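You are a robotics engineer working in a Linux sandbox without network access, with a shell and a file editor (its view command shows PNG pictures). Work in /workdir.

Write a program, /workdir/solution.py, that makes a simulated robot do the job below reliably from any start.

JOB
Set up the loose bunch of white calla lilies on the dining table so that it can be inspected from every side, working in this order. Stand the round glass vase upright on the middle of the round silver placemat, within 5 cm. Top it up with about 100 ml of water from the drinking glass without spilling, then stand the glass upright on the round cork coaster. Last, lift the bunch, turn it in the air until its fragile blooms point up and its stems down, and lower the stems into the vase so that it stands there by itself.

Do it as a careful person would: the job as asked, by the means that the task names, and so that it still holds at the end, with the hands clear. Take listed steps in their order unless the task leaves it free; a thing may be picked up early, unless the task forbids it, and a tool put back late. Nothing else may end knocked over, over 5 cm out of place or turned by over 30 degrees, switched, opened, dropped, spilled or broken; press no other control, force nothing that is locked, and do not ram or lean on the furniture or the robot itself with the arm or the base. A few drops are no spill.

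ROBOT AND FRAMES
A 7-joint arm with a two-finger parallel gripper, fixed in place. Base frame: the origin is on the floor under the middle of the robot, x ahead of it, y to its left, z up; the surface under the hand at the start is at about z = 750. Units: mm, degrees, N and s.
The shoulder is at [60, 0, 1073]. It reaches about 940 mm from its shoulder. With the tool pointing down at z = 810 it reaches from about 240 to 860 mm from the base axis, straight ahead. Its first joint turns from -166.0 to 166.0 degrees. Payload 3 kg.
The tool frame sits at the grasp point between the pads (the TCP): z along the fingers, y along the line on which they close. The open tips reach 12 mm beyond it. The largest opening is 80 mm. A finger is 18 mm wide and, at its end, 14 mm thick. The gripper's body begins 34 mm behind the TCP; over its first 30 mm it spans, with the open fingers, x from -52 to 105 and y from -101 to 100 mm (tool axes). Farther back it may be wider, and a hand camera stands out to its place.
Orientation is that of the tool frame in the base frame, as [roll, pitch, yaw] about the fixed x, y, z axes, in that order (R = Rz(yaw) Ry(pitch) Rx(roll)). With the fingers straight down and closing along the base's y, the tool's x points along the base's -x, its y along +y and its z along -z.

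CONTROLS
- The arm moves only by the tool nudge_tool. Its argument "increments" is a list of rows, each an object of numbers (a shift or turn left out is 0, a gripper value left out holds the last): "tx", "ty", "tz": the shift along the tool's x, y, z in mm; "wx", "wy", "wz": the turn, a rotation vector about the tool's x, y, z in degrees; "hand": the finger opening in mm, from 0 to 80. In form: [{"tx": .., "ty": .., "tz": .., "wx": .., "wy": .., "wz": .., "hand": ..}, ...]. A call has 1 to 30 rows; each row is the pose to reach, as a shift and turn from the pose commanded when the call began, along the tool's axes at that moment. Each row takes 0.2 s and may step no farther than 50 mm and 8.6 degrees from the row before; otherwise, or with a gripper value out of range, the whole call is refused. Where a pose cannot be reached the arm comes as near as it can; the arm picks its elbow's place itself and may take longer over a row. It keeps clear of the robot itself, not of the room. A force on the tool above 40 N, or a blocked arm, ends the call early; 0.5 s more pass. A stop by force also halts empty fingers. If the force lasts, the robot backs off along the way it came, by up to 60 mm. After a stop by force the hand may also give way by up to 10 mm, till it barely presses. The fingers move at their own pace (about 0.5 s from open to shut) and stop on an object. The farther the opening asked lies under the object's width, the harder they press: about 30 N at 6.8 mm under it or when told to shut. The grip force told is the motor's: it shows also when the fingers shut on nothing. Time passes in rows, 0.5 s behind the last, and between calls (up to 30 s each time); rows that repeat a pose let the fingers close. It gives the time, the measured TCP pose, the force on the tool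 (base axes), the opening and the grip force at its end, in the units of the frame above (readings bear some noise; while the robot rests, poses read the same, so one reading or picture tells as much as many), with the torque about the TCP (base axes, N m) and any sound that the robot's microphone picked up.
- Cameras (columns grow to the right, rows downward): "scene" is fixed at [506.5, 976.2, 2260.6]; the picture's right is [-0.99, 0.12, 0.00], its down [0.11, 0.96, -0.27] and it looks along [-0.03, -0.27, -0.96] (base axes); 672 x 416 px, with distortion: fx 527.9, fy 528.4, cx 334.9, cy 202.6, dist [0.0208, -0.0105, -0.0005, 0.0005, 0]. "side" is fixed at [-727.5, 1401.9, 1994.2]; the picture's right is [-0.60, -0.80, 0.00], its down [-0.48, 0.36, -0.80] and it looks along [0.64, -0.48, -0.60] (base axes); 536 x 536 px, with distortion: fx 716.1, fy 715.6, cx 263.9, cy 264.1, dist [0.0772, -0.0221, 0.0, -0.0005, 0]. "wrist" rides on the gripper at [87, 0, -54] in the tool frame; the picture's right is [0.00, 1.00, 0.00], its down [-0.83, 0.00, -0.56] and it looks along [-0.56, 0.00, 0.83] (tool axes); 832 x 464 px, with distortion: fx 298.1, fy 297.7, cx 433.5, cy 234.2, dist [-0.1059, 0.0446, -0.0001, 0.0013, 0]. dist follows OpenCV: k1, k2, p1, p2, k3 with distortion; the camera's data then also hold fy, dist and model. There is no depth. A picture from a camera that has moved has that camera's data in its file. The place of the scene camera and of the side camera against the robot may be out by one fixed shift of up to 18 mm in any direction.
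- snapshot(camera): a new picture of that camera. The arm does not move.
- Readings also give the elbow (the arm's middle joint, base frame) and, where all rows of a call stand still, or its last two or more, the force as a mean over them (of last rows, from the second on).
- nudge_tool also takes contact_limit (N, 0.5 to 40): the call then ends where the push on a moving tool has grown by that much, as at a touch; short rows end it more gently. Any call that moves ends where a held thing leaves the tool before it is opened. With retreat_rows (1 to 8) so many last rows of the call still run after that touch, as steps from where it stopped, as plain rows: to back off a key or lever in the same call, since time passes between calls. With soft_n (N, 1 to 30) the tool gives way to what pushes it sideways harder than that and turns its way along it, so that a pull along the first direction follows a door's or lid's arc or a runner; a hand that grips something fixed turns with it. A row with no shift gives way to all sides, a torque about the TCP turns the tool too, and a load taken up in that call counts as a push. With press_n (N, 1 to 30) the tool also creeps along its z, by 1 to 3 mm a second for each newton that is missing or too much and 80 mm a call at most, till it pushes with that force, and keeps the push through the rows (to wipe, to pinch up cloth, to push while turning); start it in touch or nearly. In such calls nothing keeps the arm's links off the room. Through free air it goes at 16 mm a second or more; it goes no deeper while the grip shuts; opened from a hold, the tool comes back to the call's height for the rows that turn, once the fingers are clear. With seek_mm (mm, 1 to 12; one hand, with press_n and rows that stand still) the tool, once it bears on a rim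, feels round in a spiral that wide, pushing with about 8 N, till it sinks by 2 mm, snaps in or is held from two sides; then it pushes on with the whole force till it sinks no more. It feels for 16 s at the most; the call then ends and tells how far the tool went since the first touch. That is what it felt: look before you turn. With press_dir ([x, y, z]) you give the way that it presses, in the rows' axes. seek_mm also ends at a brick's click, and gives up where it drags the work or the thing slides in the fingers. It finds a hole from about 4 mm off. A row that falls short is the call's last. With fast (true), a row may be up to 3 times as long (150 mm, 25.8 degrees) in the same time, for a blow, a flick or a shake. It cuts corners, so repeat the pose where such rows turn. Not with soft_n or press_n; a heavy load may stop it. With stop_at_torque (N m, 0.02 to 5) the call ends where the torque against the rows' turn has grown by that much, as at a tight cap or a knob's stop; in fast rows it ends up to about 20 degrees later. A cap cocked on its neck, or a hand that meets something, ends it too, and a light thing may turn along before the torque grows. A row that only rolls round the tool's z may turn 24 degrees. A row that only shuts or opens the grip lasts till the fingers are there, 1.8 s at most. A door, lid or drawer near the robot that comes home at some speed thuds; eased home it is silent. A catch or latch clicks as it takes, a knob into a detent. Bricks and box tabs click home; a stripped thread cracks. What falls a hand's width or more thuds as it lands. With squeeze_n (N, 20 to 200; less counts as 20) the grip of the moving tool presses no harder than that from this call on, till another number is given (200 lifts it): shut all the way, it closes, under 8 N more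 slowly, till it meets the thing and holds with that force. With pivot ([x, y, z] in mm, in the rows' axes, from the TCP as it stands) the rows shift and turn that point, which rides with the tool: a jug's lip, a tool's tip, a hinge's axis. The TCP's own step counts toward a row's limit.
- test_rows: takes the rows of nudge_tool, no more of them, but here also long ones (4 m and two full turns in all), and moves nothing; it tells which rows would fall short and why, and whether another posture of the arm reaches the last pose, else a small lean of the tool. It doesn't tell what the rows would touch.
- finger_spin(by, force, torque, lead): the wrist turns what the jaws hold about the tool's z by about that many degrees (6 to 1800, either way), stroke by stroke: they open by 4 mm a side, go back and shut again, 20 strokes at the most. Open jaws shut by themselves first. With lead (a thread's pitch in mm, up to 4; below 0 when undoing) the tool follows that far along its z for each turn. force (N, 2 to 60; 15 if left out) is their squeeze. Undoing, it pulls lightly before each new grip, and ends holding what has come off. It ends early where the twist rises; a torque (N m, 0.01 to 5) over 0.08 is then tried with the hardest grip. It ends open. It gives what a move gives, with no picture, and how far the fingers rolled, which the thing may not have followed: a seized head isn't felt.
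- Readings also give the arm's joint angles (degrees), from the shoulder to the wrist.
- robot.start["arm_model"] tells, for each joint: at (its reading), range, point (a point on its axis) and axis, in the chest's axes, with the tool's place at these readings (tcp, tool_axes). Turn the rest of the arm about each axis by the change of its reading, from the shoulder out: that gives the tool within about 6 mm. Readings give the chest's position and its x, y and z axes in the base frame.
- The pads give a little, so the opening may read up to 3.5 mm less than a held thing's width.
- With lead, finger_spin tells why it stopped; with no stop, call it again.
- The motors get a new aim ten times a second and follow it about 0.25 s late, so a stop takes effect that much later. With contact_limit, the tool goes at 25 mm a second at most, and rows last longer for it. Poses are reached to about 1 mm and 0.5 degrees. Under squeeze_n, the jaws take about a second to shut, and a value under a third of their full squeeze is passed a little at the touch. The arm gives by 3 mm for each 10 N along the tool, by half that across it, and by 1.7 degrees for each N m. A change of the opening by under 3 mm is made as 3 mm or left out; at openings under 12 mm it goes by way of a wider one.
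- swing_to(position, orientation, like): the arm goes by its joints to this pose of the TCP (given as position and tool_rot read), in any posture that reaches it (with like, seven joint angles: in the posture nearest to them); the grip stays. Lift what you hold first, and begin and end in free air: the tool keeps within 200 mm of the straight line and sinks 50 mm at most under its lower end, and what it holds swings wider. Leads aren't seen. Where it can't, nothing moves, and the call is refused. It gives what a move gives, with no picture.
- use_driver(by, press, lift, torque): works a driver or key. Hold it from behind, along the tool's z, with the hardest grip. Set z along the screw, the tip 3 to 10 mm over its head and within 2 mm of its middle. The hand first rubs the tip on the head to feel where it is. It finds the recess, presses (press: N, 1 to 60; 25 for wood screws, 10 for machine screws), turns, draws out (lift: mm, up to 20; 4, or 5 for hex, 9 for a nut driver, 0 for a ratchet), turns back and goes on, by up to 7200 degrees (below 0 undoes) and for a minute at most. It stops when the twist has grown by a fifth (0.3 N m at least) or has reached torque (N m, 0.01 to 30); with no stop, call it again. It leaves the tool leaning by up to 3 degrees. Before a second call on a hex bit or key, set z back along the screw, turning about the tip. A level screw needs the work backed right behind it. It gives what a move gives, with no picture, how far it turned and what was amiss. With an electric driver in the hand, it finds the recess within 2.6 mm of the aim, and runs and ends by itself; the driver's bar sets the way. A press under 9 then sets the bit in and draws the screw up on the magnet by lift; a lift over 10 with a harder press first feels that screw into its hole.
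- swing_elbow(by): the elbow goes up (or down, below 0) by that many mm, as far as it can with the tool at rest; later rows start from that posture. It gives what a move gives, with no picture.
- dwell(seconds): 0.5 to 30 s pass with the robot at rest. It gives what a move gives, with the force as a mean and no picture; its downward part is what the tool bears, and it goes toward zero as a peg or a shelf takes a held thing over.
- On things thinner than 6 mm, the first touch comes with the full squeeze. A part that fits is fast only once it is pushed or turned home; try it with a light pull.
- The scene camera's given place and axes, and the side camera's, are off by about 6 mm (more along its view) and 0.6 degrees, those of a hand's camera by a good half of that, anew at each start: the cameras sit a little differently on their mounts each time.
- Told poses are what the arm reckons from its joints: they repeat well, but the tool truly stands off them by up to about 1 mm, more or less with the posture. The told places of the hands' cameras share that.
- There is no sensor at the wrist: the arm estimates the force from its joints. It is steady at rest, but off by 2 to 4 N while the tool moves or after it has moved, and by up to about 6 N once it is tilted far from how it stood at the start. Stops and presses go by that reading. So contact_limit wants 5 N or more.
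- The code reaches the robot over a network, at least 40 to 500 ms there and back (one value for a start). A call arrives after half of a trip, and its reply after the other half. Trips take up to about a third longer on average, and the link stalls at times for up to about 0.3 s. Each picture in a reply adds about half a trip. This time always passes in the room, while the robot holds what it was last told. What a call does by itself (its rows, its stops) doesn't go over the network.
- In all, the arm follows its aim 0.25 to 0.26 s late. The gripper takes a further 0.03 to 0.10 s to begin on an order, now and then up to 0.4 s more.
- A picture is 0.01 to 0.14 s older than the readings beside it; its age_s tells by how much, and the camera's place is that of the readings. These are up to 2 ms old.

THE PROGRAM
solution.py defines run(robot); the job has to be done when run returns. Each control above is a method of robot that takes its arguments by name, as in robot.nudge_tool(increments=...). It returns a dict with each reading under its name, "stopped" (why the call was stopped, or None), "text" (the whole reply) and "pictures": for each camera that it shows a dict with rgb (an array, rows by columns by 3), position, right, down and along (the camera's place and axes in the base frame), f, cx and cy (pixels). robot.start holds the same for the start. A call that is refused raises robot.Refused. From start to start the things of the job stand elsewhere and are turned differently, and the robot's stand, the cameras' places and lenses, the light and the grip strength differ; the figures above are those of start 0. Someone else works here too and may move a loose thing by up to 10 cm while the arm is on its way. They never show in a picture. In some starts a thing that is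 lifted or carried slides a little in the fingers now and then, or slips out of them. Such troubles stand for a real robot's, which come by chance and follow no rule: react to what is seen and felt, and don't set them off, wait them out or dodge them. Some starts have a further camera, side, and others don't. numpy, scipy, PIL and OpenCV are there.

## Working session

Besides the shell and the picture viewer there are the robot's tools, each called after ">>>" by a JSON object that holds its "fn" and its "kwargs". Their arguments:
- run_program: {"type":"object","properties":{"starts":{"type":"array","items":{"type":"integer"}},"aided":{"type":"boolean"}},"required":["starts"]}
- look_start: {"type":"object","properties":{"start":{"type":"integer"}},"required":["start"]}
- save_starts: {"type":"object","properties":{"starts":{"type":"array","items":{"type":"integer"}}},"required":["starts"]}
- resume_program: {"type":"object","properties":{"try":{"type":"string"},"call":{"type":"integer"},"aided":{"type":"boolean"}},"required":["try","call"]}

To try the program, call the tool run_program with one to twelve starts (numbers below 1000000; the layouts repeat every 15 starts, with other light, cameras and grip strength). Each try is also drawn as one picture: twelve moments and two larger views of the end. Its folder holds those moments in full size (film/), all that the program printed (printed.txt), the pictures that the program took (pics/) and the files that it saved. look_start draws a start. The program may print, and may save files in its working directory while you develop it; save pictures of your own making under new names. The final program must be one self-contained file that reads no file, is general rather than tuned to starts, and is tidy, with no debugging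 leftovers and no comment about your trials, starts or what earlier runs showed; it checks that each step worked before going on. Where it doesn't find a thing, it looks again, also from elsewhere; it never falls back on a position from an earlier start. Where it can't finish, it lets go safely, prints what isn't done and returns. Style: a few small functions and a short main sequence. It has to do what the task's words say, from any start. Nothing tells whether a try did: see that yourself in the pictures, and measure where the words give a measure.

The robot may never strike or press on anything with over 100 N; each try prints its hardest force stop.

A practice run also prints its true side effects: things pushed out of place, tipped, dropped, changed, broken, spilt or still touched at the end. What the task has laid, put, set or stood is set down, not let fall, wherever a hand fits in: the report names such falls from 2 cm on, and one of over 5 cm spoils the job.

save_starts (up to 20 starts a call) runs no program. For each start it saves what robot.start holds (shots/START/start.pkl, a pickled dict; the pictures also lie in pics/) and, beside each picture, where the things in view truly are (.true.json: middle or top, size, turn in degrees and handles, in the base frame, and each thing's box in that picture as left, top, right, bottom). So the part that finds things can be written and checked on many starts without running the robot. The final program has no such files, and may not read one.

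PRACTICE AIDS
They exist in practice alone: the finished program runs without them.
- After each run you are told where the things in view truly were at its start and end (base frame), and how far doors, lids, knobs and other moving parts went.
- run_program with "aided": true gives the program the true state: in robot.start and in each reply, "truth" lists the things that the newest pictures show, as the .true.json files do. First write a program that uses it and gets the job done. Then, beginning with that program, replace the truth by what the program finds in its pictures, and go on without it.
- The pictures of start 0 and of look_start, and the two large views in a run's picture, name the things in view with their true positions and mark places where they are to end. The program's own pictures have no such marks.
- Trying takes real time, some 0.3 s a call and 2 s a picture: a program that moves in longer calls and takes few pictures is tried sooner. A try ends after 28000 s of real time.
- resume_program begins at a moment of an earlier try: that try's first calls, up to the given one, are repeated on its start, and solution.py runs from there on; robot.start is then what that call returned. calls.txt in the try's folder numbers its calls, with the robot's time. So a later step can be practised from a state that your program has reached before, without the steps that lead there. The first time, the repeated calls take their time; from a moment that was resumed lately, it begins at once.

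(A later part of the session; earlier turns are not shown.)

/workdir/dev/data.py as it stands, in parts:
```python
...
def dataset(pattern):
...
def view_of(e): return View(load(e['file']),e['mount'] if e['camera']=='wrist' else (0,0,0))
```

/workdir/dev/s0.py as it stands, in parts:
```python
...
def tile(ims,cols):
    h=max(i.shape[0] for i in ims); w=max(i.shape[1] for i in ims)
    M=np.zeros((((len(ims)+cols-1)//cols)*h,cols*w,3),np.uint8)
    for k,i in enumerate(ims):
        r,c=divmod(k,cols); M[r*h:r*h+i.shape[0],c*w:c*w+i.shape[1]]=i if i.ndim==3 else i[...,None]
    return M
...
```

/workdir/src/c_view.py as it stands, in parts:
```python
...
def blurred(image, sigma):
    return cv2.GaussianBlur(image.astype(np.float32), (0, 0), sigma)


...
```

```bash
cd /workdir && cat src/h_steps.py src/z_aided.py
```

```text
# ---------------------------------------------------------------- the vase

VASE_ENTRY_GAP, LOW_CARRY = 45, 14


def vase_goal(room):
    """Near the middle of the mat: a little away from the bunch, to leave room for the wrist, or just within reach."""
    middle = spot(room['mat'])
    shift = SHOULDER - middle if apart(room['mat'], frame(SHOULDER)) > 790 else middle - spot(room['bunch'])
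    return outward(frame(middle + 25 * heading(bearing(shift)) + UP * MAT_TOP))


def vase_way_out(vase, grip):
    return [outward(vase) @ frame([-back, 0, up]) @ grip for back, up in ((0, 0), (0, 35), (15, 90), (50, 170))]


def plan_vase(room):
    """Ways to take the vase from inside, with the fingers as steep as the reach allows, and to carry it to the mat."""
    start, goal, options = outward(room['vase']), vase_goal(room), []
    for dip, rolls in ((90, range(0, 360, 30)), (84, (0, 180)), (77, (0, 180)), (68, (0, 180))):
        for roll in rolls:
            grip = frame(UP * (VASE_TOP - 4), tool_axes(0, dip, roll))
            coming, at_grip, above = ways_in(room, 'vase', vase_way_out(start, grip), most=12)
            if len(coming):
                going, there, carry = best_carry(room, at_grip, raised(start, LOW_CARRY), raised(goal, LOW_CARRY), ('vase', grip))
                leaving, _ = room.rate(there, vase_way_out(goal, grip), spare=['vase'])
                options += [(c, q, (grip, carry)) for c, q in zip(together(coming, going, leaving), above)]
        if any(option[0] > 8 for option in options):
            break
    return options


def stand_vase_on_mat(arm, room):
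    grip, carry = travel(arm, room, plan_vase(room))
    arm.grip(VASE_ENTRY_GAP)
    for k in (2, 1):
        way = vase_way_out(room['vase'], grip)
        arm.move(way[k])
        arm.way_back = way[k:]
        check(arm, room, 'vase')
    arm.move(outward(room['vase']) @ grip, step=5, contact_limit=8)
    arm.grip(80)
    for pose in carry:
        if not 66 < arm.gap < 76:
            raise Trouble('the vase is not on the fingers')
        arm.move(pose @ grip, step=10)
    arm.lower_to(raised(carry[-1] @ grip, -LOW_CARRY - 2))
    arm.grip(VASE_ENTRY_GAP)
    room.things['vase'] = vase_goal(room)
    arm.move(*vase_way_out(room['vase'], grip)[1:])


# ---------------------------------------------------------------- the glass

GLASS_GRIP = frame([-5, 0, 56], tool_axes(0, 12))
LIP = np.array([GLASS_RADIUS, 0, GLASS_TOP])


def glass_way_out(glass):
    return [glass @ frame([-back, 0, up]) @ GLASS_GRIP for back, up in ((0, 0), (55, 11), (75, 75), (75, 220))]


def pouring(vase, tilt, swerve=0):
    """The glass's pose at a tilt toward the vase's x axis.

    From 24 degrees on its lip is over the mouth, and it goes round the vase by swerve degrees.
    """
    lip = [-18 - 3.5 * max(24 - tilt, 0), 0, VASE_TOP + 13 + 36 / np.tan(np.radians(max(tilt, 24)))]
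    return facing(vase, bearing(vase[:3, 0]) + swerve * np.clip((tilt - 24) / 55, 0, 1)) @ frame(lip, spin(1, tilt)) @ frame(-LIP)


def beside(vase):
    """Where the glass waits, just off the mat, before and after it pours."""
    pose = pouring(vase, 0)
    pose[2, 3] = TABLE + MAT_TOP + LOW_CARRY
    return pose


def plan_set_down(room, q, start):
    """The best way (clearance, poses) for the glass from start to just above the coaster."""
    best = 0, None
    for az in bearing(start[:3, 0]) + np.array(sorted(range(-135, 136, 15), key=abs)):
        goal = raised(facing(room['coaster'], az), COASTER_TOP)
        going, there, carry = best_carry(room, q[None], start, raised(goal, LOW_CARRY - 4), ('glass', GLASS_GRIP))
        leaving, _ = room.but(glass=goal).rate(there[going > best[0]], glass_way_out(goal), spare=['glass'])
        if len(leaving) and together(going, leaving)[0] > best[0] + 1:
            best = together(going, leaving)[0], carry
    return best


def plan_glass(room):
    """Ways to take the glass from the side, to pour away from the hand and to go on to the coaster."""
    load, grips, pours = ('glass', GLASS_GRIP), [], []
    for az in range(0, 360, 15):
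        coming, at_grip, above = ways_in(room, 'glass', glass_way_out(facing(room['glass'], az)))
        if len(coming):
            grips.append((az, coming, at_grip, above))
    for az, coming, at_grip, above in sorted(grips, key=lambda grip: -grip[1].max())[:8]:
        for pour_az in range(az - 120, az + 121, 15):
            vase = facing(room['vase'], pour_az)
            going, there, carry = best_carry(room, at_grip, raised(facing(room['glass'], az), LOW_CARRY + 2), beside(vase), load)
            for swerve in (0, -40, 40) if going.max() > 2.5 else ():
                tilts = [beside(vase)] + [pouring(vase, tilt, swerve) for tilt in (0, 24, 45, 65, 85)]
                tilting, _ = room.rate(there, tilts @ GLASS_GRIP, spare=['vase'], load=load)
                clearances = together(coming, going, tilting)
                k = clearances.argmax()
                pours.append((clearances[k], above[k], there[k], (az, pour_az, swerve, carry)))
                if tilting[k] > 12:
                    break
    return [(together(clearance, plan_set_down(room, there, plan[-1][-1])[0]), above, plan)
            for clearance, above, there, plan in sorted(pours, key=lambda pour: -pour[0])[:5]]


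def holds_glass(arm):
    if not 61 < arm.gap < 73:
        raise Trouble('the glass is not in the fingers')


def take_glass(arm, room):
    """Grips the glass; gives the direction to pour in and the way to the vase."""
    arm.grip(80)
    az, pour_az, swerve, carry = travel(arm, room, plan_glass(room))
    for k in (3, 2, 1):
        way = glass_way_out(facing(room['glass'], az))
        arm.move(way[k])
        arm.way_back = way[k:]
        check(arm, room, 'glass')
    way = glass_way_out(facing(room['glass'], az))
    arm.move(way[0], step=5, contact_limit=8)
    arm.way_back = way[1:]
    arm.grip(0)
    holds_glass(arm)
    return pour_az, swerve, carry


def pour(arm, vase, swerve, grip, keep_ml, now_ml):
    """Tilts the glass over the vase until keep_ml are left in it, and rights it again."""
    first, last = tilt_that_keeps(now_ml) - 6, tilt_that_keeps(keep_ml)
    arm.move(pouring(vase, 0) @ grip, step=10)
    for tilts in (np.arange(2, first, 2), np.r_[np.arange(first, last, 1), [last] * 15], np.r_[np.arange(last, 0, -2.5), 0]):
        stopped = arm.follow([pouring(vase, tilt, swerve) @ grip for tilt in tilts])
        if stopped:
            raise Trouble(stopped)
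        arm.look()
    arm.move(beside(vase) @ grip, step=10)


def top_up_vase(arm, room):
    pour_az, swerve, carry = take_glass(arm, room)
    now_ml = water_up_to(water_level(arm.look(), arm.pose @ inv(GLASS_GRIP)))
    grip = GLASS_GRIP
    for pose in carry:
        arm.move(pose @ grip, step=10)
    holds_glass(arm)
    check(arm, room, 'vase')
    pour(arm, facing(room['vase'], pour_az), swerve, grip, now_ml - POUR_ML, now_ml)
    arm.look()
    _, carry = plan_set_down(room, arm.joints, arm.pose @ inv(grip))
    for pose in carry[1:]:
        arm.move(pose @ grip, step=10)
    holds_glass(arm)
    arm.look()
    arm.lower_to(raised(arm.pose, -LOW_CARRY))
    arm.grip(80)
    room.things['glass'] = arm.pose @ inv(grip)
    for pose in glass_way_out(room['glass'])[1:]:
        arm.move(pose, step=10)
        arm.look()


# ---------------------------------------------------------------- the bunch

STEM_GAP, OVER_THE_RIM = 26, VASE_TOP + 25
# The bunch can be held, above the height of the vase's rim, by the bare part of either of two outer stems.
# For each grip, in the bunch's axes: the room between hand and blooms; the hand's side, dip and roll; the TCP;
# and the way out from under the blooms, as shifts and turns.
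UNDER_THE_BLOOMS = [[28, 12, -5, -2, -4, -7], [74, 16, -8, -2, -10, -13], [135, 5, -2, 1, -17, -17], [210, 4, 48, 0, -17, -25]]
STEM_GRIPS = [
    (12, [18, -14, 21], [47, 39.5, 122], UNDER_THE_BLOOMS),
    (6, [15, -14, 23], [47, 39.5, 122], UNDER_THE_BLOOMS),
    (3, [12, -14, 25], [47, 39.5, 122], UNDER_THE_BLOOMS),
    (12, [75, -14, 20], [-14.5, 52, 122], [[0, 25, 1, 3, 1, 6], [-9, 52, 6, 3, 2, 22], [-38, 87, 7, 9, 2, 38], [-55, 156, 30, 13, 3, 45]]),
    (12, [88, -3, -165], [-15.5, 52, 123], [[-3, 38, 4, 4, -2, 4], [-18, 68, 4, 14, -6, 12], [-30, 92, 4, 20, -14, 21], [-33, 156, 20, 30, -16, 28]]),
    (5, [26, -3, -163], [47, 40.5, 123], [[25, 10, -3, 3, -12, -5], [57, 23, -3, 5, -19, -3], [100, 28, -2, 9, -26, 2], [165, 47, 25, 8, -24, 3]]),
    (4, [44, -6, -179], [46, 42, 122], [[25, 27, 2, 6, -5, 4], [50, 49, 3, 13, -13, 2], [85, 50, 5, 14, -19, 3], [152, 52, 39, 16, -20, 3]]),
    (4, [127, -6, 171], [-17.5, 49, 123], [[-25, 38, 10, 4, -1, -2], [-40, 70, 11, 7, -2, -2], [-40, 94, 14, 13, -7, -2], [-57, 154, 46, 14, -11, -4]])]


def stem_way_out(angles, tcp, steps):
    """The tool's poses in the bunch's frame, from the grip outward."""
    axes = tool_axes(angles[0] + 180, *angles[1:])
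    way = [frame(np.add(tcp, step[:3]), turn(step[3:]) @ axes) for step in [[0] * 6] + steps]
    return np.array(way + [raised(way[-1], 200)])


def plan_bunch(room):
    """Ways to take the bunch by a stem and to seat it in the vase, turned so that its blooms are clear."""
    options, bunch = [], room['bunch']
    for at_blooms, *grip in STEM_GRIPS:
        way = stem_way_out(*grip)
        coming, at_grip, above = ways_in(room, 'bunch', bunch @ way)
        for az in range(0, 360, 10) if len(coming) else ():
            goal = raised(facing(room['vase'], az), VASE_FLOOR)
            carry = [bunch, raised(bunch, OVER_THE_RIM), raised(goal, OVER_THE_RIM - VASE_FLOOR), goal]
            going, there = room.rate(at_grip, carry @ way[0], spare=['vase'], load=('bunch', way[0]))
            leaving = room.but(bunch=goal).rate(there, goal @ way, spare=['bunch'])[0] if going.max() > 1 else going
            options += [(c, q, (way, az)) for c, q in zip(2 * together(at_blooms, coming, going, leaving), above)]
        if any(option[0] > 7 for option in options):
            break
    return options


def holds_stem(arm):
    if not 8 < arm.gap < 10.6:
        raise Trouble('the stem is not in the fingers')


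def set_bunch_in_vase(arm, room):
    way, az = travel(arm, room, plan_bunch(room))
    arm.grip(STEM_GAP)
    for k in (5, 4, 3, 2, 1):
        arm.move(room['bunch'] @ way[k], step=20 if k > 2 else 6)
        arm.way_back = room['bunch'] @ way[k:]
        check(arm, room, 'bunch')
    arm.move(room['bunch'] @ way[0], step=3)
    arm.way_back = room['bunch'] @ way[1:]
    arm.grip(0)
    holds_stem(arm)
    arm.look()
    arm.move(raised(arm.pose, 20), step=3)
    arm.look()
    arm.move(raised(room['bunch'] @ way[0], OVER_THE_RIM), step=8)
    holds_stem(arm)
    goal = raised(facing(room['vase'], az), VASE_FLOOR)
    arm.move(raised(goal, OVER_THE_RIM - VASE_FLOOR) @ way[0], step=10)
    holds_stem(arm)
    arm.look()
    arm.move(raised(goal, 60) @ way[0], step=5)
    arm.look()
    arm.lower_to(raised(goal, -2) @ way[0])
    arm.grip(STEM_GAP)
    room.things['bunch'] = goal
    arm.look()
    arm.move(*(goal @ way[1:]), step=8)


import pickle, time, traceback
NAMES = {'mat': 'round placemat', 'coaster': 'cork coaster', 'vase': 'glass vase', 'glass': 'drinking glass', 'bunch': 'calla lily bunch'}
LOG, TRUTH = [], {}
def note_truth(truth):
    for t in truth or ():
        for k, n in NAMES.items():
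            if t['name'] == n and 'centre' in t: TRUTH[k] = t
def true_pose(name):
    t = TRUTH[name]; T = frame(np.r_[t['centre'][:2], TABLE if name != 'vase' else t['foot_top_z'][0]], spin(2, t['yaw']))
    return T @ frame([13, -1, 0]) if name == 'bunch' else T
class Spy:
    def __init__(self, robot):
        self.r, self.start, self.Refused, self.last, self.tag = robot, robot.start, robot.Refused, robot.start, ''
        note_truth(robot.start.get('truth'))
    def __getattr__(self, name):
        def call(**kw):
            reply = getattr(self.r, name)(**kw); old = dict(TRUTH); note_truth(reply.get('truth'))
            if name == 'snapshot':
                LOG.append(dict(camera=kw['camera'], tag=self.tag, truth=dict(TRUTH), q=self.last['joint angles'], p=self.last['position'], rot=self.last['tool_rot'], gap=self.last['finger_gap'], time=self.last['time']))
            else:
                self.last = reply
                if reply['stopped'] and 'as much as was asked' not in reply['stopped']: print('  STOP', self.tag, reply['time'], reply['stopped'][:90])
                if name == 'swing_to' and np.abs(np.subtract(reply['joint angles'], kw['like'])).max() > 6: print('  swing off', np.subtract(reply['joint angles'], kw['like']).round())
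            for k in old:
                d = np.subtract(TRUTH[k]['centre'], old[k]['centre'])
                if k != self.tag and norm(d) > 3: print('  MOVED', k, d, 'in', self.tag, 't', self.last['time'], 'tcp', np.round(self.last['position']), 'from', old[k]['centre'], 'yaw', old[k]['yaw'], TRUTH[k]['yaw'])
            return reply
        return call
def check(arm, room, name):
    arm.look(); T = true_pose(name)
    if apart(T, room[name]) > 20:
        print('  MOVED', name, spot(T) - spot(room[name]), 'yaw', TRUTH[name]['yaw'], 't', arm.state['time'], 'tcp', spot(arm.pose).round()); raise Trouble('moved')
    room.things[name] = T
def water_level(view, glass): return 56.
def find(arm, room, *names):
    views = []
    for k in range(2):
        views.append(look_down_on(arm, room, np.array([spot(true_pose(n)) for n in names]) + 50 * UP, views)); arm.look('scene')
        room.things.update({n: true_pose(n) for n in NAMES})
def to_laptop(L):
    a=np.array([192,305.]); u=unit(np.array([-286,167.])); v=np.array([u[1],-u[0]]); d=L[...,:2]-a; s,t=d@u,d@v
    out=np.stack([np.maximum(-s,s-331),np.maximum(-t,t-60),L[...,2]-240]); return np.where(out.max(0)<0,out.max(0)*4,norm(np.maximum(out,0),axis=0))
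def fake_clutter(room):
    R = spin(2, TRUTH['mat']['yaw'] + 90); W = lambda x, y: spot(room['mat']) + R @ np.array([x - 616, y - 484, 0])
    posts = [(W(-40, 310), 35, 70), (W(-270, 370), 90, 220)]
    room.clutter = [lambda P: np.min([to_post(P, *p) for p in posts] + [to_laptop((P - W(398, 829)) @ R @ spin(2, -90)) - 15], 0)]
def run(robot):
    warnings.simplefilter('ignore')
    robot = Spy(robot); arm = Arm(robot); arm.look(); arm.look('scene')
    room = Room(spot(true_pose('vase')) - SHOULDER)
    try:
        find(arm, room, 'vase', 'glass', 'coaster', 'mat'); fake_clutter(room)
        for step, name, names in ((stand_vase_on_mat, 'vase', ()), (top_up_vase, 'glass', ('glass', 'coaster')), (set_bunch_in_vase, 'bunch', ('bunch', 'vase'))):
            robot.tag = name
            for attempt in range(2):
                try:
                    arm.way_back = []
                    if names or attempt: find(arm, room, *(names or (name, 'mat')))
                    t = time.process_time(); step(arm, room); t2 = TRUTH[name]
                    print(name, 'done t', arm.state['time'], 'cpu %.0f' % (time.process_time() - t), t2['centre'], 'tilt', t2['tilt']); break
                except Trouble as trouble:
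                    print('TROUBLE', name, trouble, arm.state['time'], arm.gap, TRUTH[name]['centre'], TRUTH[name]['tilt'])
                    if str(trouble) != 'moved': arm.look(); return
                    arm.move(*arm.way_back)
        robot.tag = 'end'; look_down_on(arm, room, spot(room['vase'])[None] + 50 * UP); arm.look('scene')
    finally:
        pickle.dump(LOG, open('log.pkl', 'wb'))
```

```bash
cd /workdir/dev && cat s0.py data.py && cat v2.py v3.py
```

```text
import glob
for f in sorted(glob.glob('/workdir/src/[a-y]_*.py')): exec(open(f).read())
warnings.simplefilter('ignore')
D=np.load('/workdir/dev/D3.npy').astype('f'); org=np.array([-300,-250,-60.])
def sdf(P): return ndimage.map_coordinates(D,((P-org)/2).reshape(-1,3).T,order=1,mode='nearest').reshape(P.shape[:-1])
def tile(ims,cols):
    h=max(i.shape[0] for i in ims); w=max(i.shape[1] for i in ims)
    M=np.zeros((((len(ims)+cols-1)//cols)*h,cols*w,3),np.uint8)
    for k,i in enumerate(ims):
        r,c=divmod(k,cols); M[r*h:r*h+i.shape[0],c*w:c*w+i.shape[1]]=i if i.ndim==3 else i[...,None]
    return M
import json,pickle,os
def load(f):
    d=json.load(open(f[:-4]+'.json')); d['rgb']=cv2.imread(f)[...,::-1].copy(); return d
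def run_views(folder):
    L=pickle.load(open(folder+'/log.pkl','rb')); F=sorted(f for f in glob.glob(folder+'/pics/*.png') if not os.path.basename(f).startswith('000'))
    assert len(L)==len(F),(len(L),len(F))
    P=[load(f) for f in F]; errs=[mount_error(p) for p,e in zip(P,L) if e['camera']=='wrist' and e['gap']>79][:5]; m=np.median(errs,0)
    for f,p,e in zip(F,P,L):
        e['file']=f; e['view']=View(p,m if e['camera']=='wrist' else (0,0,0)); e['tool']=frame(e['p'],Rotation.from_euler('xyz',e['rot'],degrees=True).as_matrix()); e['picture']=p
    return L
def true_of(e,name):
    t=e['truth'][name]; T=frame(np.r_[t['centre'][:2],TABLE if name not in('vase','glass') else t['foot_top_z'][0]],spin(2,t['yaw']))
    return T@frame([13,-1,0]) if name=='bunch' else T
def draw(im,view,P,col,closed=False,s=1):
    uv=view.project(P)*s
    if (uv>-3000).all(): cv2.polylines(im,[np.int32(uv*8)],closed,col,1,cv2.LINE_AA,3)
exec(open('/workdir/dev/s0.py').read())
import sys,time
def dataset(pattern):
    out=[]
    for f in sorted(sum([glob.glob('/workdir/runs/'+p) for p in pattern.split()],[])):
        c='/tmp/cache_'+os.path.basename(f)+'.pkl'
        if not os.path.exists(c):
            L=pickle.load(open(f+'/log.pkl','rb')); F=sorted(g for g in glob.glob(f+'/pics/*.png') if not os.path.basename(g).startswith('000'))
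            if len(L)!=len(F): print('skip',f); continue
            m=np.median([mount_error(load(g)) for g,e in [(g,e) for g,e in zip(F,L) if e['camera']=='wrist' and e['gap']>79][:5]],0)
            for g,e in zip(F,L): e.update(file=g,mount=m,run=os.path.basename(f),tool=frame(e['p'],Rotation.from_euler('xyz',e['rot'],degrees=True).as_matrix()))
            pickle.dump(L,open(c,'wb'))
        out+=pickle.load(open(c,'rb'))
    return out
def view_of(e): return View(load(e['file']),e['mount'] if e['camera']=='wrist' else (0,0,0))
exec(open('/workdir/dev/data.py').read())
def in_hand(view,tool):
    rim=tool@inv(GLASS_GRIP)@frame(UP*GLASS_TOP)
    poses=lambda p:rim@frame(p[:,:3],spin(1,p[:,3]))
    def score(p,blur,radii): return np.mean([view.along_edges(placed(poses(p),ring(r,0,72)),blur).mean(-1) for r in radii],0)
    p,s1=best_fit(lambda p:score(p,3,[35.1]),[0,0,-15,0],[27,0,24,28],[1.5,1,1.5,4],1)
    p,s=best_fit(lambda p:score(p,1.2,[34.2,36]),p,[2,1.5,2,4],[.7,.75,.7,1.3],3)
    return poses(p[None])[0]@frame(-UP*GLASS_TOP),s1,s
ims=[]
for e in dataset('021_* 029_*'):
    if e['tag']=='glass' and 60<e['gap']<73 and e['camera']=='wrist':
        v=view_of(e); t=time.time(); G,s1,s=in_hand(v,e['tool']); tr=e['truth']['glass']
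        err=e['tool'][:3,:3].T@(placed(G,UP[None]*55)[0]-tr['centre']); tilt=np.degrees(np.arccos(G[2,2]))
        print(e['run'][4:],int(e['time']),'%.2f %.2f'%(s1,s),err.round(),'%.1f/%d'%(tilt,tr['tilt']),end=' | ' if len(ims)%2==0 else '\n')
        im=(255*(v.rgb/255.)**.7).astype(np.uint8); draw(im,v,placed(G,ring(35.1,110)),(255,0,0),True); ims.append(im[100:,200:660])
print(time.time()-t)
cv2.imwrite('dev/m.png',cv2.resize(tile(ims,9),None,fx=.45,fy=.45,interpolation=cv2.INTER_AREA)[...,::-1])
exec(open('/workdir/dev/v2.py').read().split('ims=[]')[0])
from scipy.signal import find_peaks
ims=[]; last=None
for e in dataset('021_* 029_*'):
    if e['tag']=='glass' and 60<e['gap']<73 and e['camera']=='wrist':
        if e['run']!=last: print(); print(e['run'][4:],end=': '); last=e['run']; mx=0
        mx=max(mx,e['truth']['glass']['tilt'])
        if e['truth']['glass']['tilt']>15: continue
        v=view_of(e); G,s1,s=in_hand(v,e['tool']); H=np.arange(4,95,.5)
        def prof(dr):
            best=[]
            for dx in (-1.4,-.7,0,.7,1.4):
              for dy in (-.7,0,.7):
                loops=placed(G,H[:,None]*UP+[dx,dy,0])[:,None]+ring(glass_bore(H)+dr,0*H,72)
                best.append(v.along_edges(loops,1.0).mean(-1))
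            return np.max(best,0)
        p=prof(0); k=find_peaks(p,prominence=.04)[0]; k=k[np.argsort(-p[k])][:3]
        print('[%d]'%mx,' '.join('%.1f:%.2f'%(H[j],p[j]) for j in k),end=' | ')
        im=(255*(v.rgb/255.)**.7).astype(np.uint8); c=v.project(placed(G,UP[None]*35))[0].astype(int)
        h=H[k[0]]; P=placed(G,h*UP[None])+ring(glass_bore(h),0)
        im=cv2.resize(im,None,fx=1.5,fy=1.5)
        for u in v.project(P[::3])*1.5: cv2.circle(im,tuple(u.astype(int)),1,(255,0,0),-1)
        c=(c*1.5).astype(int); ims.append(cv2.copyMakeBorder(im,0,200,0,0,0)[c[1]-190:c[1]+130,c[0]-160:c[0]+160])
cv2.imwrite('dev/m.png',tile(ims[20:44],6)[...,::-1])
```

```bash
cd /workdir/dev && cat v4.py v5.py && cat fake.py
```

```text
exec(open('/workdir/dev/data.py').read())
@cache
def light(view,blur): return blurred(np.log(view.rgb.mean(2)+12),blur)
@cache
def orange(view,blur):
    c=np.log(blurred(view.rgb,blur)+12); return np.clip(np.minimum(c[...,0]-c[...,2],2.2*(c[...,1]-c[...,2])),0,.5)*np.clip(c[...,0]-4.3,0,.6)/.3
def rings(view,image,centres,radii,h,n): return [sample(image,view.project(centres[:,None]+ring(r,h,n))) for r in radii]
def mat(view,c,wide):
    inner,i2,outer=rings(view,light(view,2),c,(110,186-wide,198+wide),2,32); return (np.clip(np.minimum(inner,i2)-outer,-.3,.7)/.7*(outer>0)*(inner>0)*(i2>0)).mean(1)
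def coaster(view,c,wide):
    i1,inner,outer=rings(view,orange(view,1),c,(25,47-wide,53+wide),5,20); return (np.minimum(i1,inner)-outer).mean(1)
def vase(view,c,wide):
    a,b,d=rings(view,light(view,.7+wide/4),c,(45-wide/2,51,57+wide/2),106.5,32); return (np.clip(b-np.maximum(a,d),-.2,.35)/.35*(a>0)*(d>0)).mean(1)
def glass(view,c,wide,parts=((35.3,110,.6),(31.5,2,.2),(32,57,.2))):
    return sum(w*view.along_edges(c[:,None]+ring(r,h,24),1+wide/3).mean(1) for r,h,w in parts)
EV={'mat':(mat,16),'coaster':(coaster,10),'vase':(vase,5),'glass':(glass,5)}
def locate(name,views,centre,reach):
    f,step=EV[name]; C=grid(np.r_[centre[:2],TABLE],[reach,reach,0],step)
    s=np.concatenate([np.mean([f(v,C[k:k+5000],step*.6) for v in views],0) for k in range(0,len(C),5000)]); out=[]
    for _ in range(4):
        c=C[s.argmax()]; s[norm(C-c,axis=1)<40]=-9
        out.append(best_fit(lambda c:np.mean([f(v,c,0) for v in views],0),c,[step,step,0],step/4,3))
    return sorted(out,key=lambda o:-o[1])
if __name__=='__main__':
  D=dataset(sys.argv[1])
  for k in range(len(D)-3):
    if [e['camera'] for e in D[k:k+4]]==['wrist','scene']*2 and D[k]['time']>2:
        E=[D[k],D[k+2]]; V=[view_of(e) for e in E]; e=E[1]; print(e['run'][4:],'%-5s'%e['tag'],end=' '); t=time.time()
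        for name in {'':['mat','coaster','vase','glass'],'glass':['coaster','glass'],'bunch':['mat','vase']}[e['tag']]:
            T=spot(true_of(e,name)); o=locate(name,V,T+[30,-20,0],400); good=[x for x in o if norm((x[0]-T)[:2])<12]; bad=[x for x in o if norm((x[0]-T)[:2])>=12]
            print(name[:2],('%s %.2f'%((good[0][0]-T)[:2].round().astype(int),good[0][1])) if good else 'MISSED','/%.2f'%bad[0][1],end=' | ')
        print('%.1fs'%(time.time()-t))
exec(open('/workdir/dev/v4.py').read().split("\nif __name__")[0])
D=dataset(sys.argv[1]); last=None
for k,e in enumerate(D):
    if e['camera']!='wrist' or (k+1<len(D) and D[k+1]['camera']=='scene'): continue
    if e['run']!=last: print(); print(e['run'][4:],end=' '); last=e['run']
    names=[]
    if e['tag']=='vase': names=['vase']
    if e['tag']=='glass' and e['gap']>79: names=['glass']
    if e['tag']=='glass' and e['gap']<73 and norm(np.subtract(e['truth']['vase']['centre'],e['p'])[:2])<170: names=['vase']
    if e['tag']=='glass' and e['gap']<73 and norm(np.subtract(e['truth']['coaster']['centre'],e['p'])[:2])<20: names=['coaster']
    for name in names:
        v=view_of(e); T=spot(true_of(e,name)); f=EV[name][0]; g=lambda v,c,w:f(v,c+[0,0,T[2]-750],w); EV['x']=(g,2.5)
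        o=locate('x',[v],T+[3,-2,0],110); good=[x for x in o if norm((x[0]-T)[:2])<12]; bad=[x for x in o if norm((x[0]-T)[:2])>=12]
        print(name[:2],('%s%.2f'%((good[0][0]-T)[:2].round().astype(int),good[0][1])) if good else 'MISSED','/%.2f'%bad[0][1],end=' | ')
import sys,json,pickle,os,numpy as np,time
src=open('/workdir/solution.py').read(); exec(src)
os.chdir('/tmp')
class Fake:
    class Refused(Exception): pass
    def __init__(s,i):
        s.start=pickle.load(open(f'/workdir/shots/{i}/start.pkl','rb')); s.q=np.array(s.start['joint angles']); s.gap=80; s.t=0; s.calls=0; s.pics=0
        T={}
        for c in ('scene','side','wrist'):
            for t in json.load(open(f'/workdir/shots/{i}/pics/000_{c}.true.json'))['things']:
                if 'centre' in t: T[t['name']]=t
        s.T=T; s.start['truth']=list(T.values()); s.cmd=tool_pose(s.q); s.held=None
    def reply(s):
        T=tool_pose(s.q); s.calls+=1
        if s.held:
            n,g=s.held; P=T@g; t=dict(s.T[NAMES[n]]); 
            if n=='bunch': P=P@frame([-13,1,0])
            t.update(centre=[*spot(P)[:2].round(),t['centre'][2]],yaw=round(bearing(P[:3,0]))); s.T[NAMES[n]]=t
        return {'position':spot(T),'tool_rot':Rotation.from_matrix(T[:3,:3]).as_euler('xyz',degrees=True),'joint angles':s.q,'finger_gap':s.gap,'stopped':None,'time':round(s.t),'truth':list(s.T.values())}
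    def nudge_tool(s,increments,**k):
        D=[frame([r.get(a,0) for a in('tx','ty','tz')],turn([r.get(a,0) for a in('wx','wy','wz')])) for r in increments]
        for a,b in zip([np.eye(4)]+D,D):
            d=inv(a)@b
            assert norm(spot(d))<50 and norm(turn_of(d[:3,:3]))<8.6,(spot(d),turn_of(d[:3,:3]))
        path=s.cmd@np.array(D); Q,m=track(s.q,path); s.q=Q[-1]; s.cmd=tool_pose(s.q); s.t+=.2*len(D)+.7
        if m>3: print('  MISS',m)
        if 'hand' in increments[0]:
            g=increments[0]['hand']; s.held=None; s.gap=g
            for n,w,at in (('vase',71,80),('glass',67,0),('bunch',9.3,0)):
                P=true_pose(n)
                if g==at and apart(P,s.cmd)<(20 if n!='bunch' else 90) and spot(s.cmd)[2]<900: s.held=n,inv(s.cmd)@P; s.gap=w
        return s.reply()
    def swing_to(s,position,orientation,like): s.q=np.array(like); s.cmd=tool_pose(s.q); s.t+=2; return s.reply()
    def snapshot(s,camera): s.pics+=1; return {'pictures':s.start['pictures']}
_travel=travel
def travel(arm,room,options):
    print('    options',len(options),'best %.1f'%max([o[0] for o in options]+[0]),end=' '); p=_travel(arm,room,options); print(arm.joints.round(),[x for x in p if np.isscalar(x)], (bearing(-p[0][0][:3,2]).round(),p[0][0][2,0].round(1)) if np.shape(p[0])==(6,4,4) else ''); return p
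for i in map(int,sys.argv[1].split(',')):
    print('== start',i); TRUTH.clear(); f=Fake(i); run(f); print('calls',f.calls,'pics',f.pics,flush=True)
```

```bash
cd /workdir && export OMP_NUM_THREADS=1 OPENBLAS_NUM_THREADS=1 && cat > dev/k1.py <<'E'
exec(open('/workdir/dev/data.py').read())
D=[e for e in dataset('029_start1 029_start10') if e['tag']=='bunch' and e['camera']=='wrist']
print(len(D))
ims=[]
for e in D[:12]:
    v=view_of(e); ims.append(v.rgb)
cv2.imwrite('dev/m.png',cv2.resize(tile(ims,3),None,fx=.75,fy=.75,interpolation=cv2.INTER_AREA)[...,::-1])
E
python3 dev/k1.py
```

```text
24
```

View /workdir/dev/m.png

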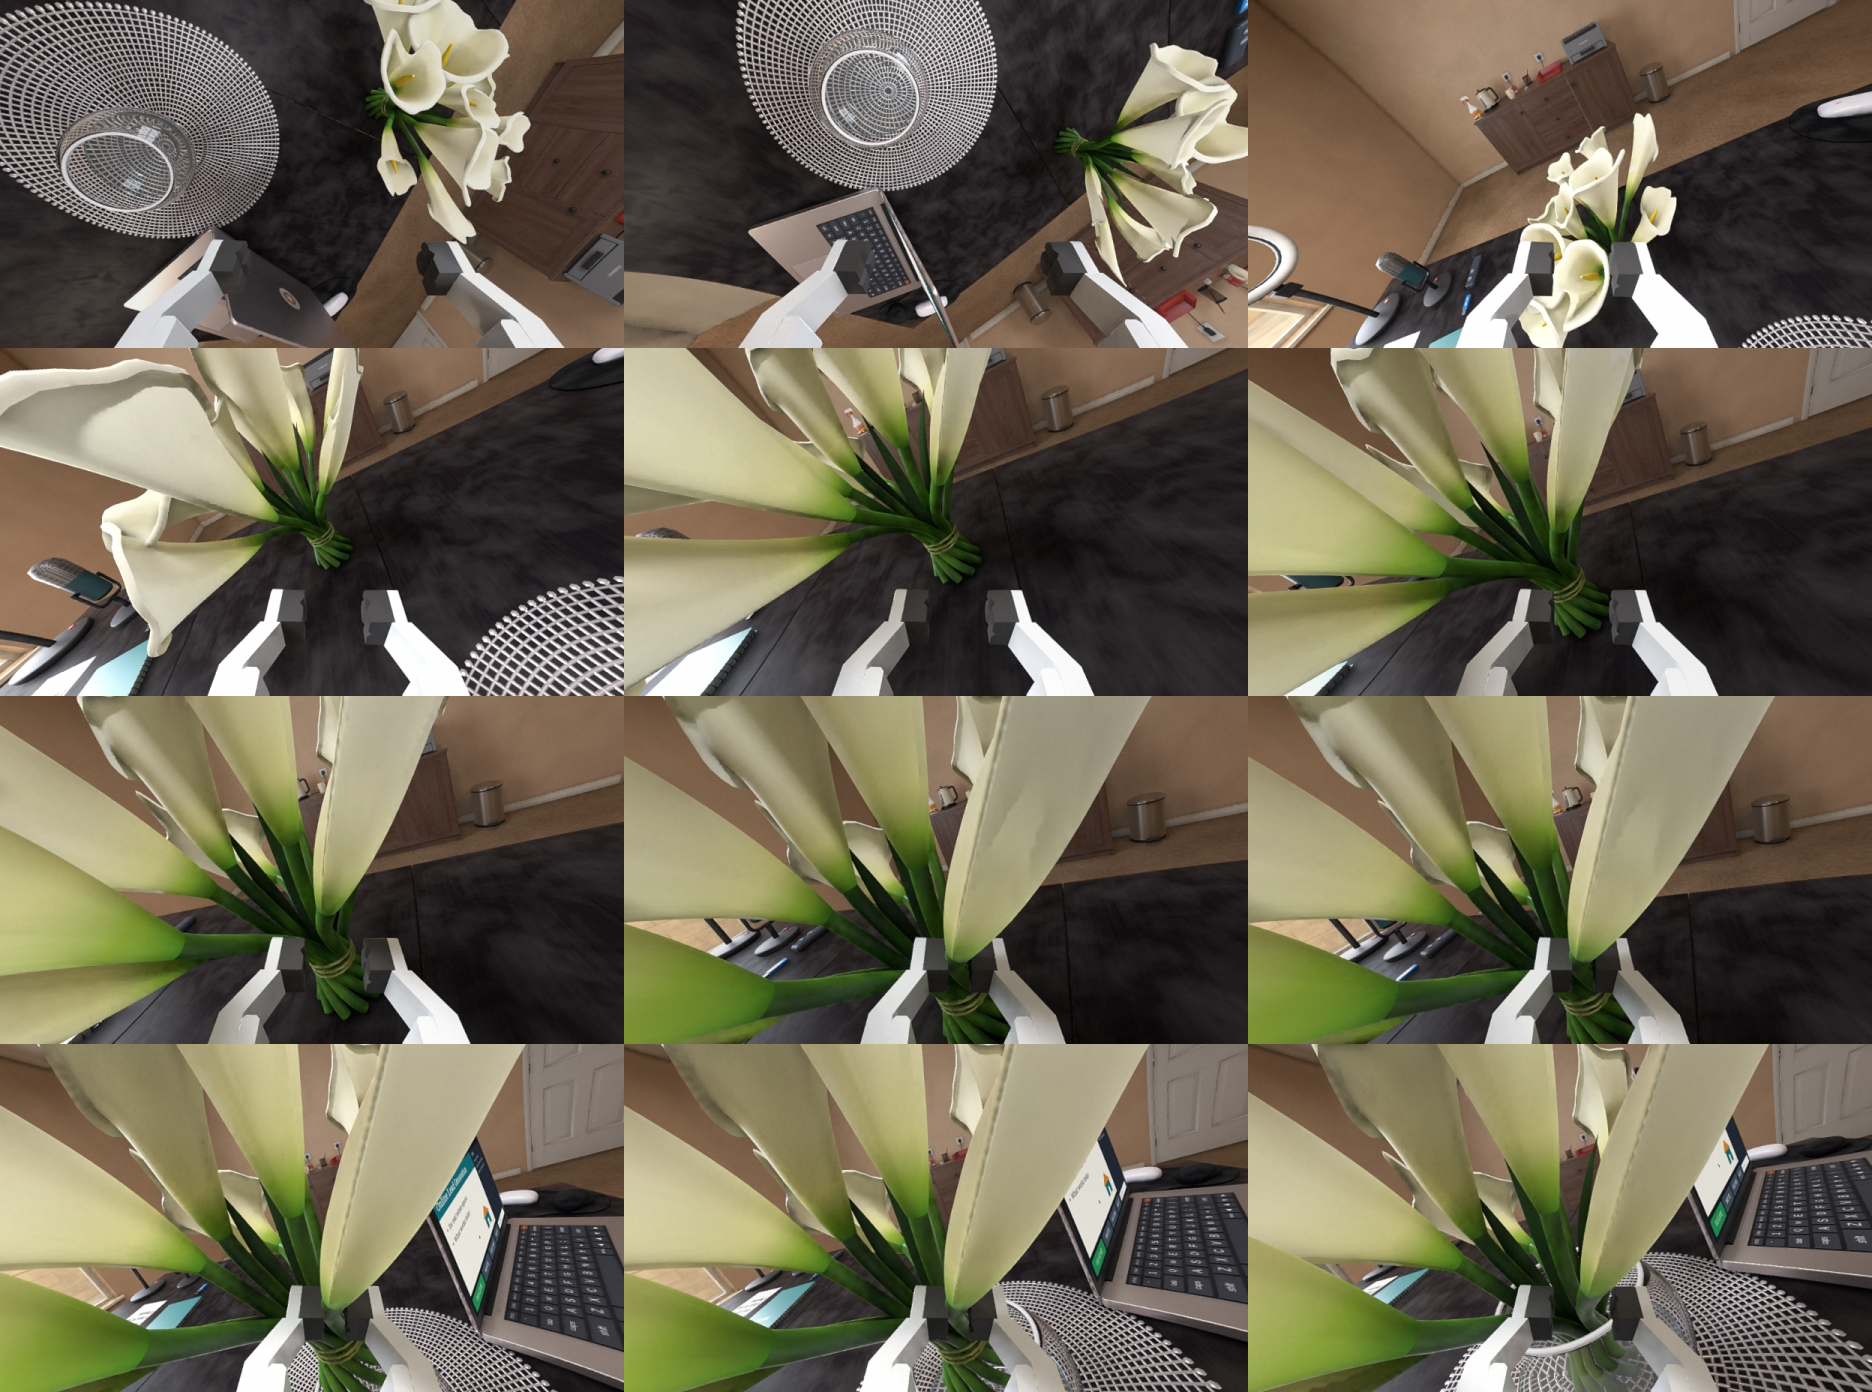

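```bash
cd /workdir && export OMP_NUM_THREADS=1 OPENBLAS_NUM_THREADS=1 && cat > dev/k2.py <<'E'
exec(open('/workdir/dev/data.py').read())
D=[e for e in dataset('021_* 029_*') if e['tag']=='bunch']
runs=sorted(set(e['run'] for e in D))
ims=[]
for r in runs:
    E=[e for e in D if e['run']==r]
    for e in (E[0],E[1],E[5]):
        v=view_of(e); c=np.log(blurred(v.rgb,1.2)+10)
        m=c.mean(2); a=c[...,1]-c[...,0]; b=c[...,1]-c[...,2]
        n=(np.abs(a)<.12)&(np.abs(b)<.12)&(m>4.3)&(v.rgb.max(2)<250)
        fin=np.zeros(m.shape,bool); 
        T=(m<4.3)&(m>3.2)&(np.abs(a)<.2)&(np.abs(b)<.2)
        print(r,e['camera'],'table',np.median(a[T]).round(3),np.median(b[T]).round(3),'bright',np.median(a[n]).round(3),np.median(b[n]).round(3))
        a-=np.median(a[T])+.03; b-=np.median(b[T])+.04
        P=np.clip(np.minimum(a+.09,b-.025)/.04,-1,1)
        im=np.dstack([128+127*P]*3).astype(np.uint8); im[...,0][a>.25]=0
        ims+= [cv2.resize(v.rgb,(416,232),interpolation=cv2.INTER_AREA),cv2.resize(im,(416,232),interpolation=cv2.INTER_AREA)]
cv2.imwrite('dev/m.png',cv2.resize(tile(ims[:48],6),None,fx=.75,fy=.75,interpolation=cv2.INTER_AREA)[...,::-1])
E
python3 dev/k2.py
```

```text
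021_start0 wrist table -0.093 -0.071 bright -0.046 -0.04
021_start0 scene table -0.079 -0.109 bright -0.048 -0.067
021_start0 wrist table -0.092 -0.081 bright -0.036 -0.029
021_start12 wrist table -0.078 -0.046 bright -0.028 -0.026
021_start12 scene table -0.097 -0.026 bright -0.046 0.004
021_start12 wrist table -0.082 -0.001 bright -0.038 0.049
021_start14 wrist table -0.04 -0.045 bright 0.009 -0.016
021_start14 scene table -0.051 -0.062 bright -0.017 -0.019
021_start14 wrist table 0.001 -0.023 bright 0.002 0.038
021_start5 wrist table -0.064 -0.023 bright -0.021 -0.004
021_start5 scene table -0.056 -0.046 bright -0.019 0.002
021_start5 wrist table -0.02 -0.007 bright -0.023 0.066
029_start1 wrist table -0.092 -0.018 bright -0.041 -0.0
029_start1 scene table -0.087 -0.03 bright -0.05 -0.001
029_start1 wrist table -0.093 -0.033 bright -0.027 0.063
029_start10 wrist table -0.082 -0.054 bright -0.039 -0.024
029_start10 scene table -0.058 -0.058 bright -0.014 -0.028
029_start10 wrist table -0.082 -0.071 bright -0.018 0.061
029_start12 wrist table -0.082 -0.048 bright -0.028 -0.026
029_start12 scene table -0.096 -0.026 bright -0.046 0.006
029_start12 wrist table -0.073 0.014 bright -0.045 0.057
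029_start13 wrist table -0.097 0.012 bright -0.038 0.024
029_start13 scene table -0.128 0.012 bright -0.082 0.031
029_start13 wrist table -0.09 0.005 bright -0.032 0.019
029_start2 wrist table -0.049 -0.064 bright -0.01 -0.027
029_start2 scene table -0.076 -0.046 bright -0.038 -0.015
029_start2 wrist table -0.05 -0.081 bright 0.007 0.048
```

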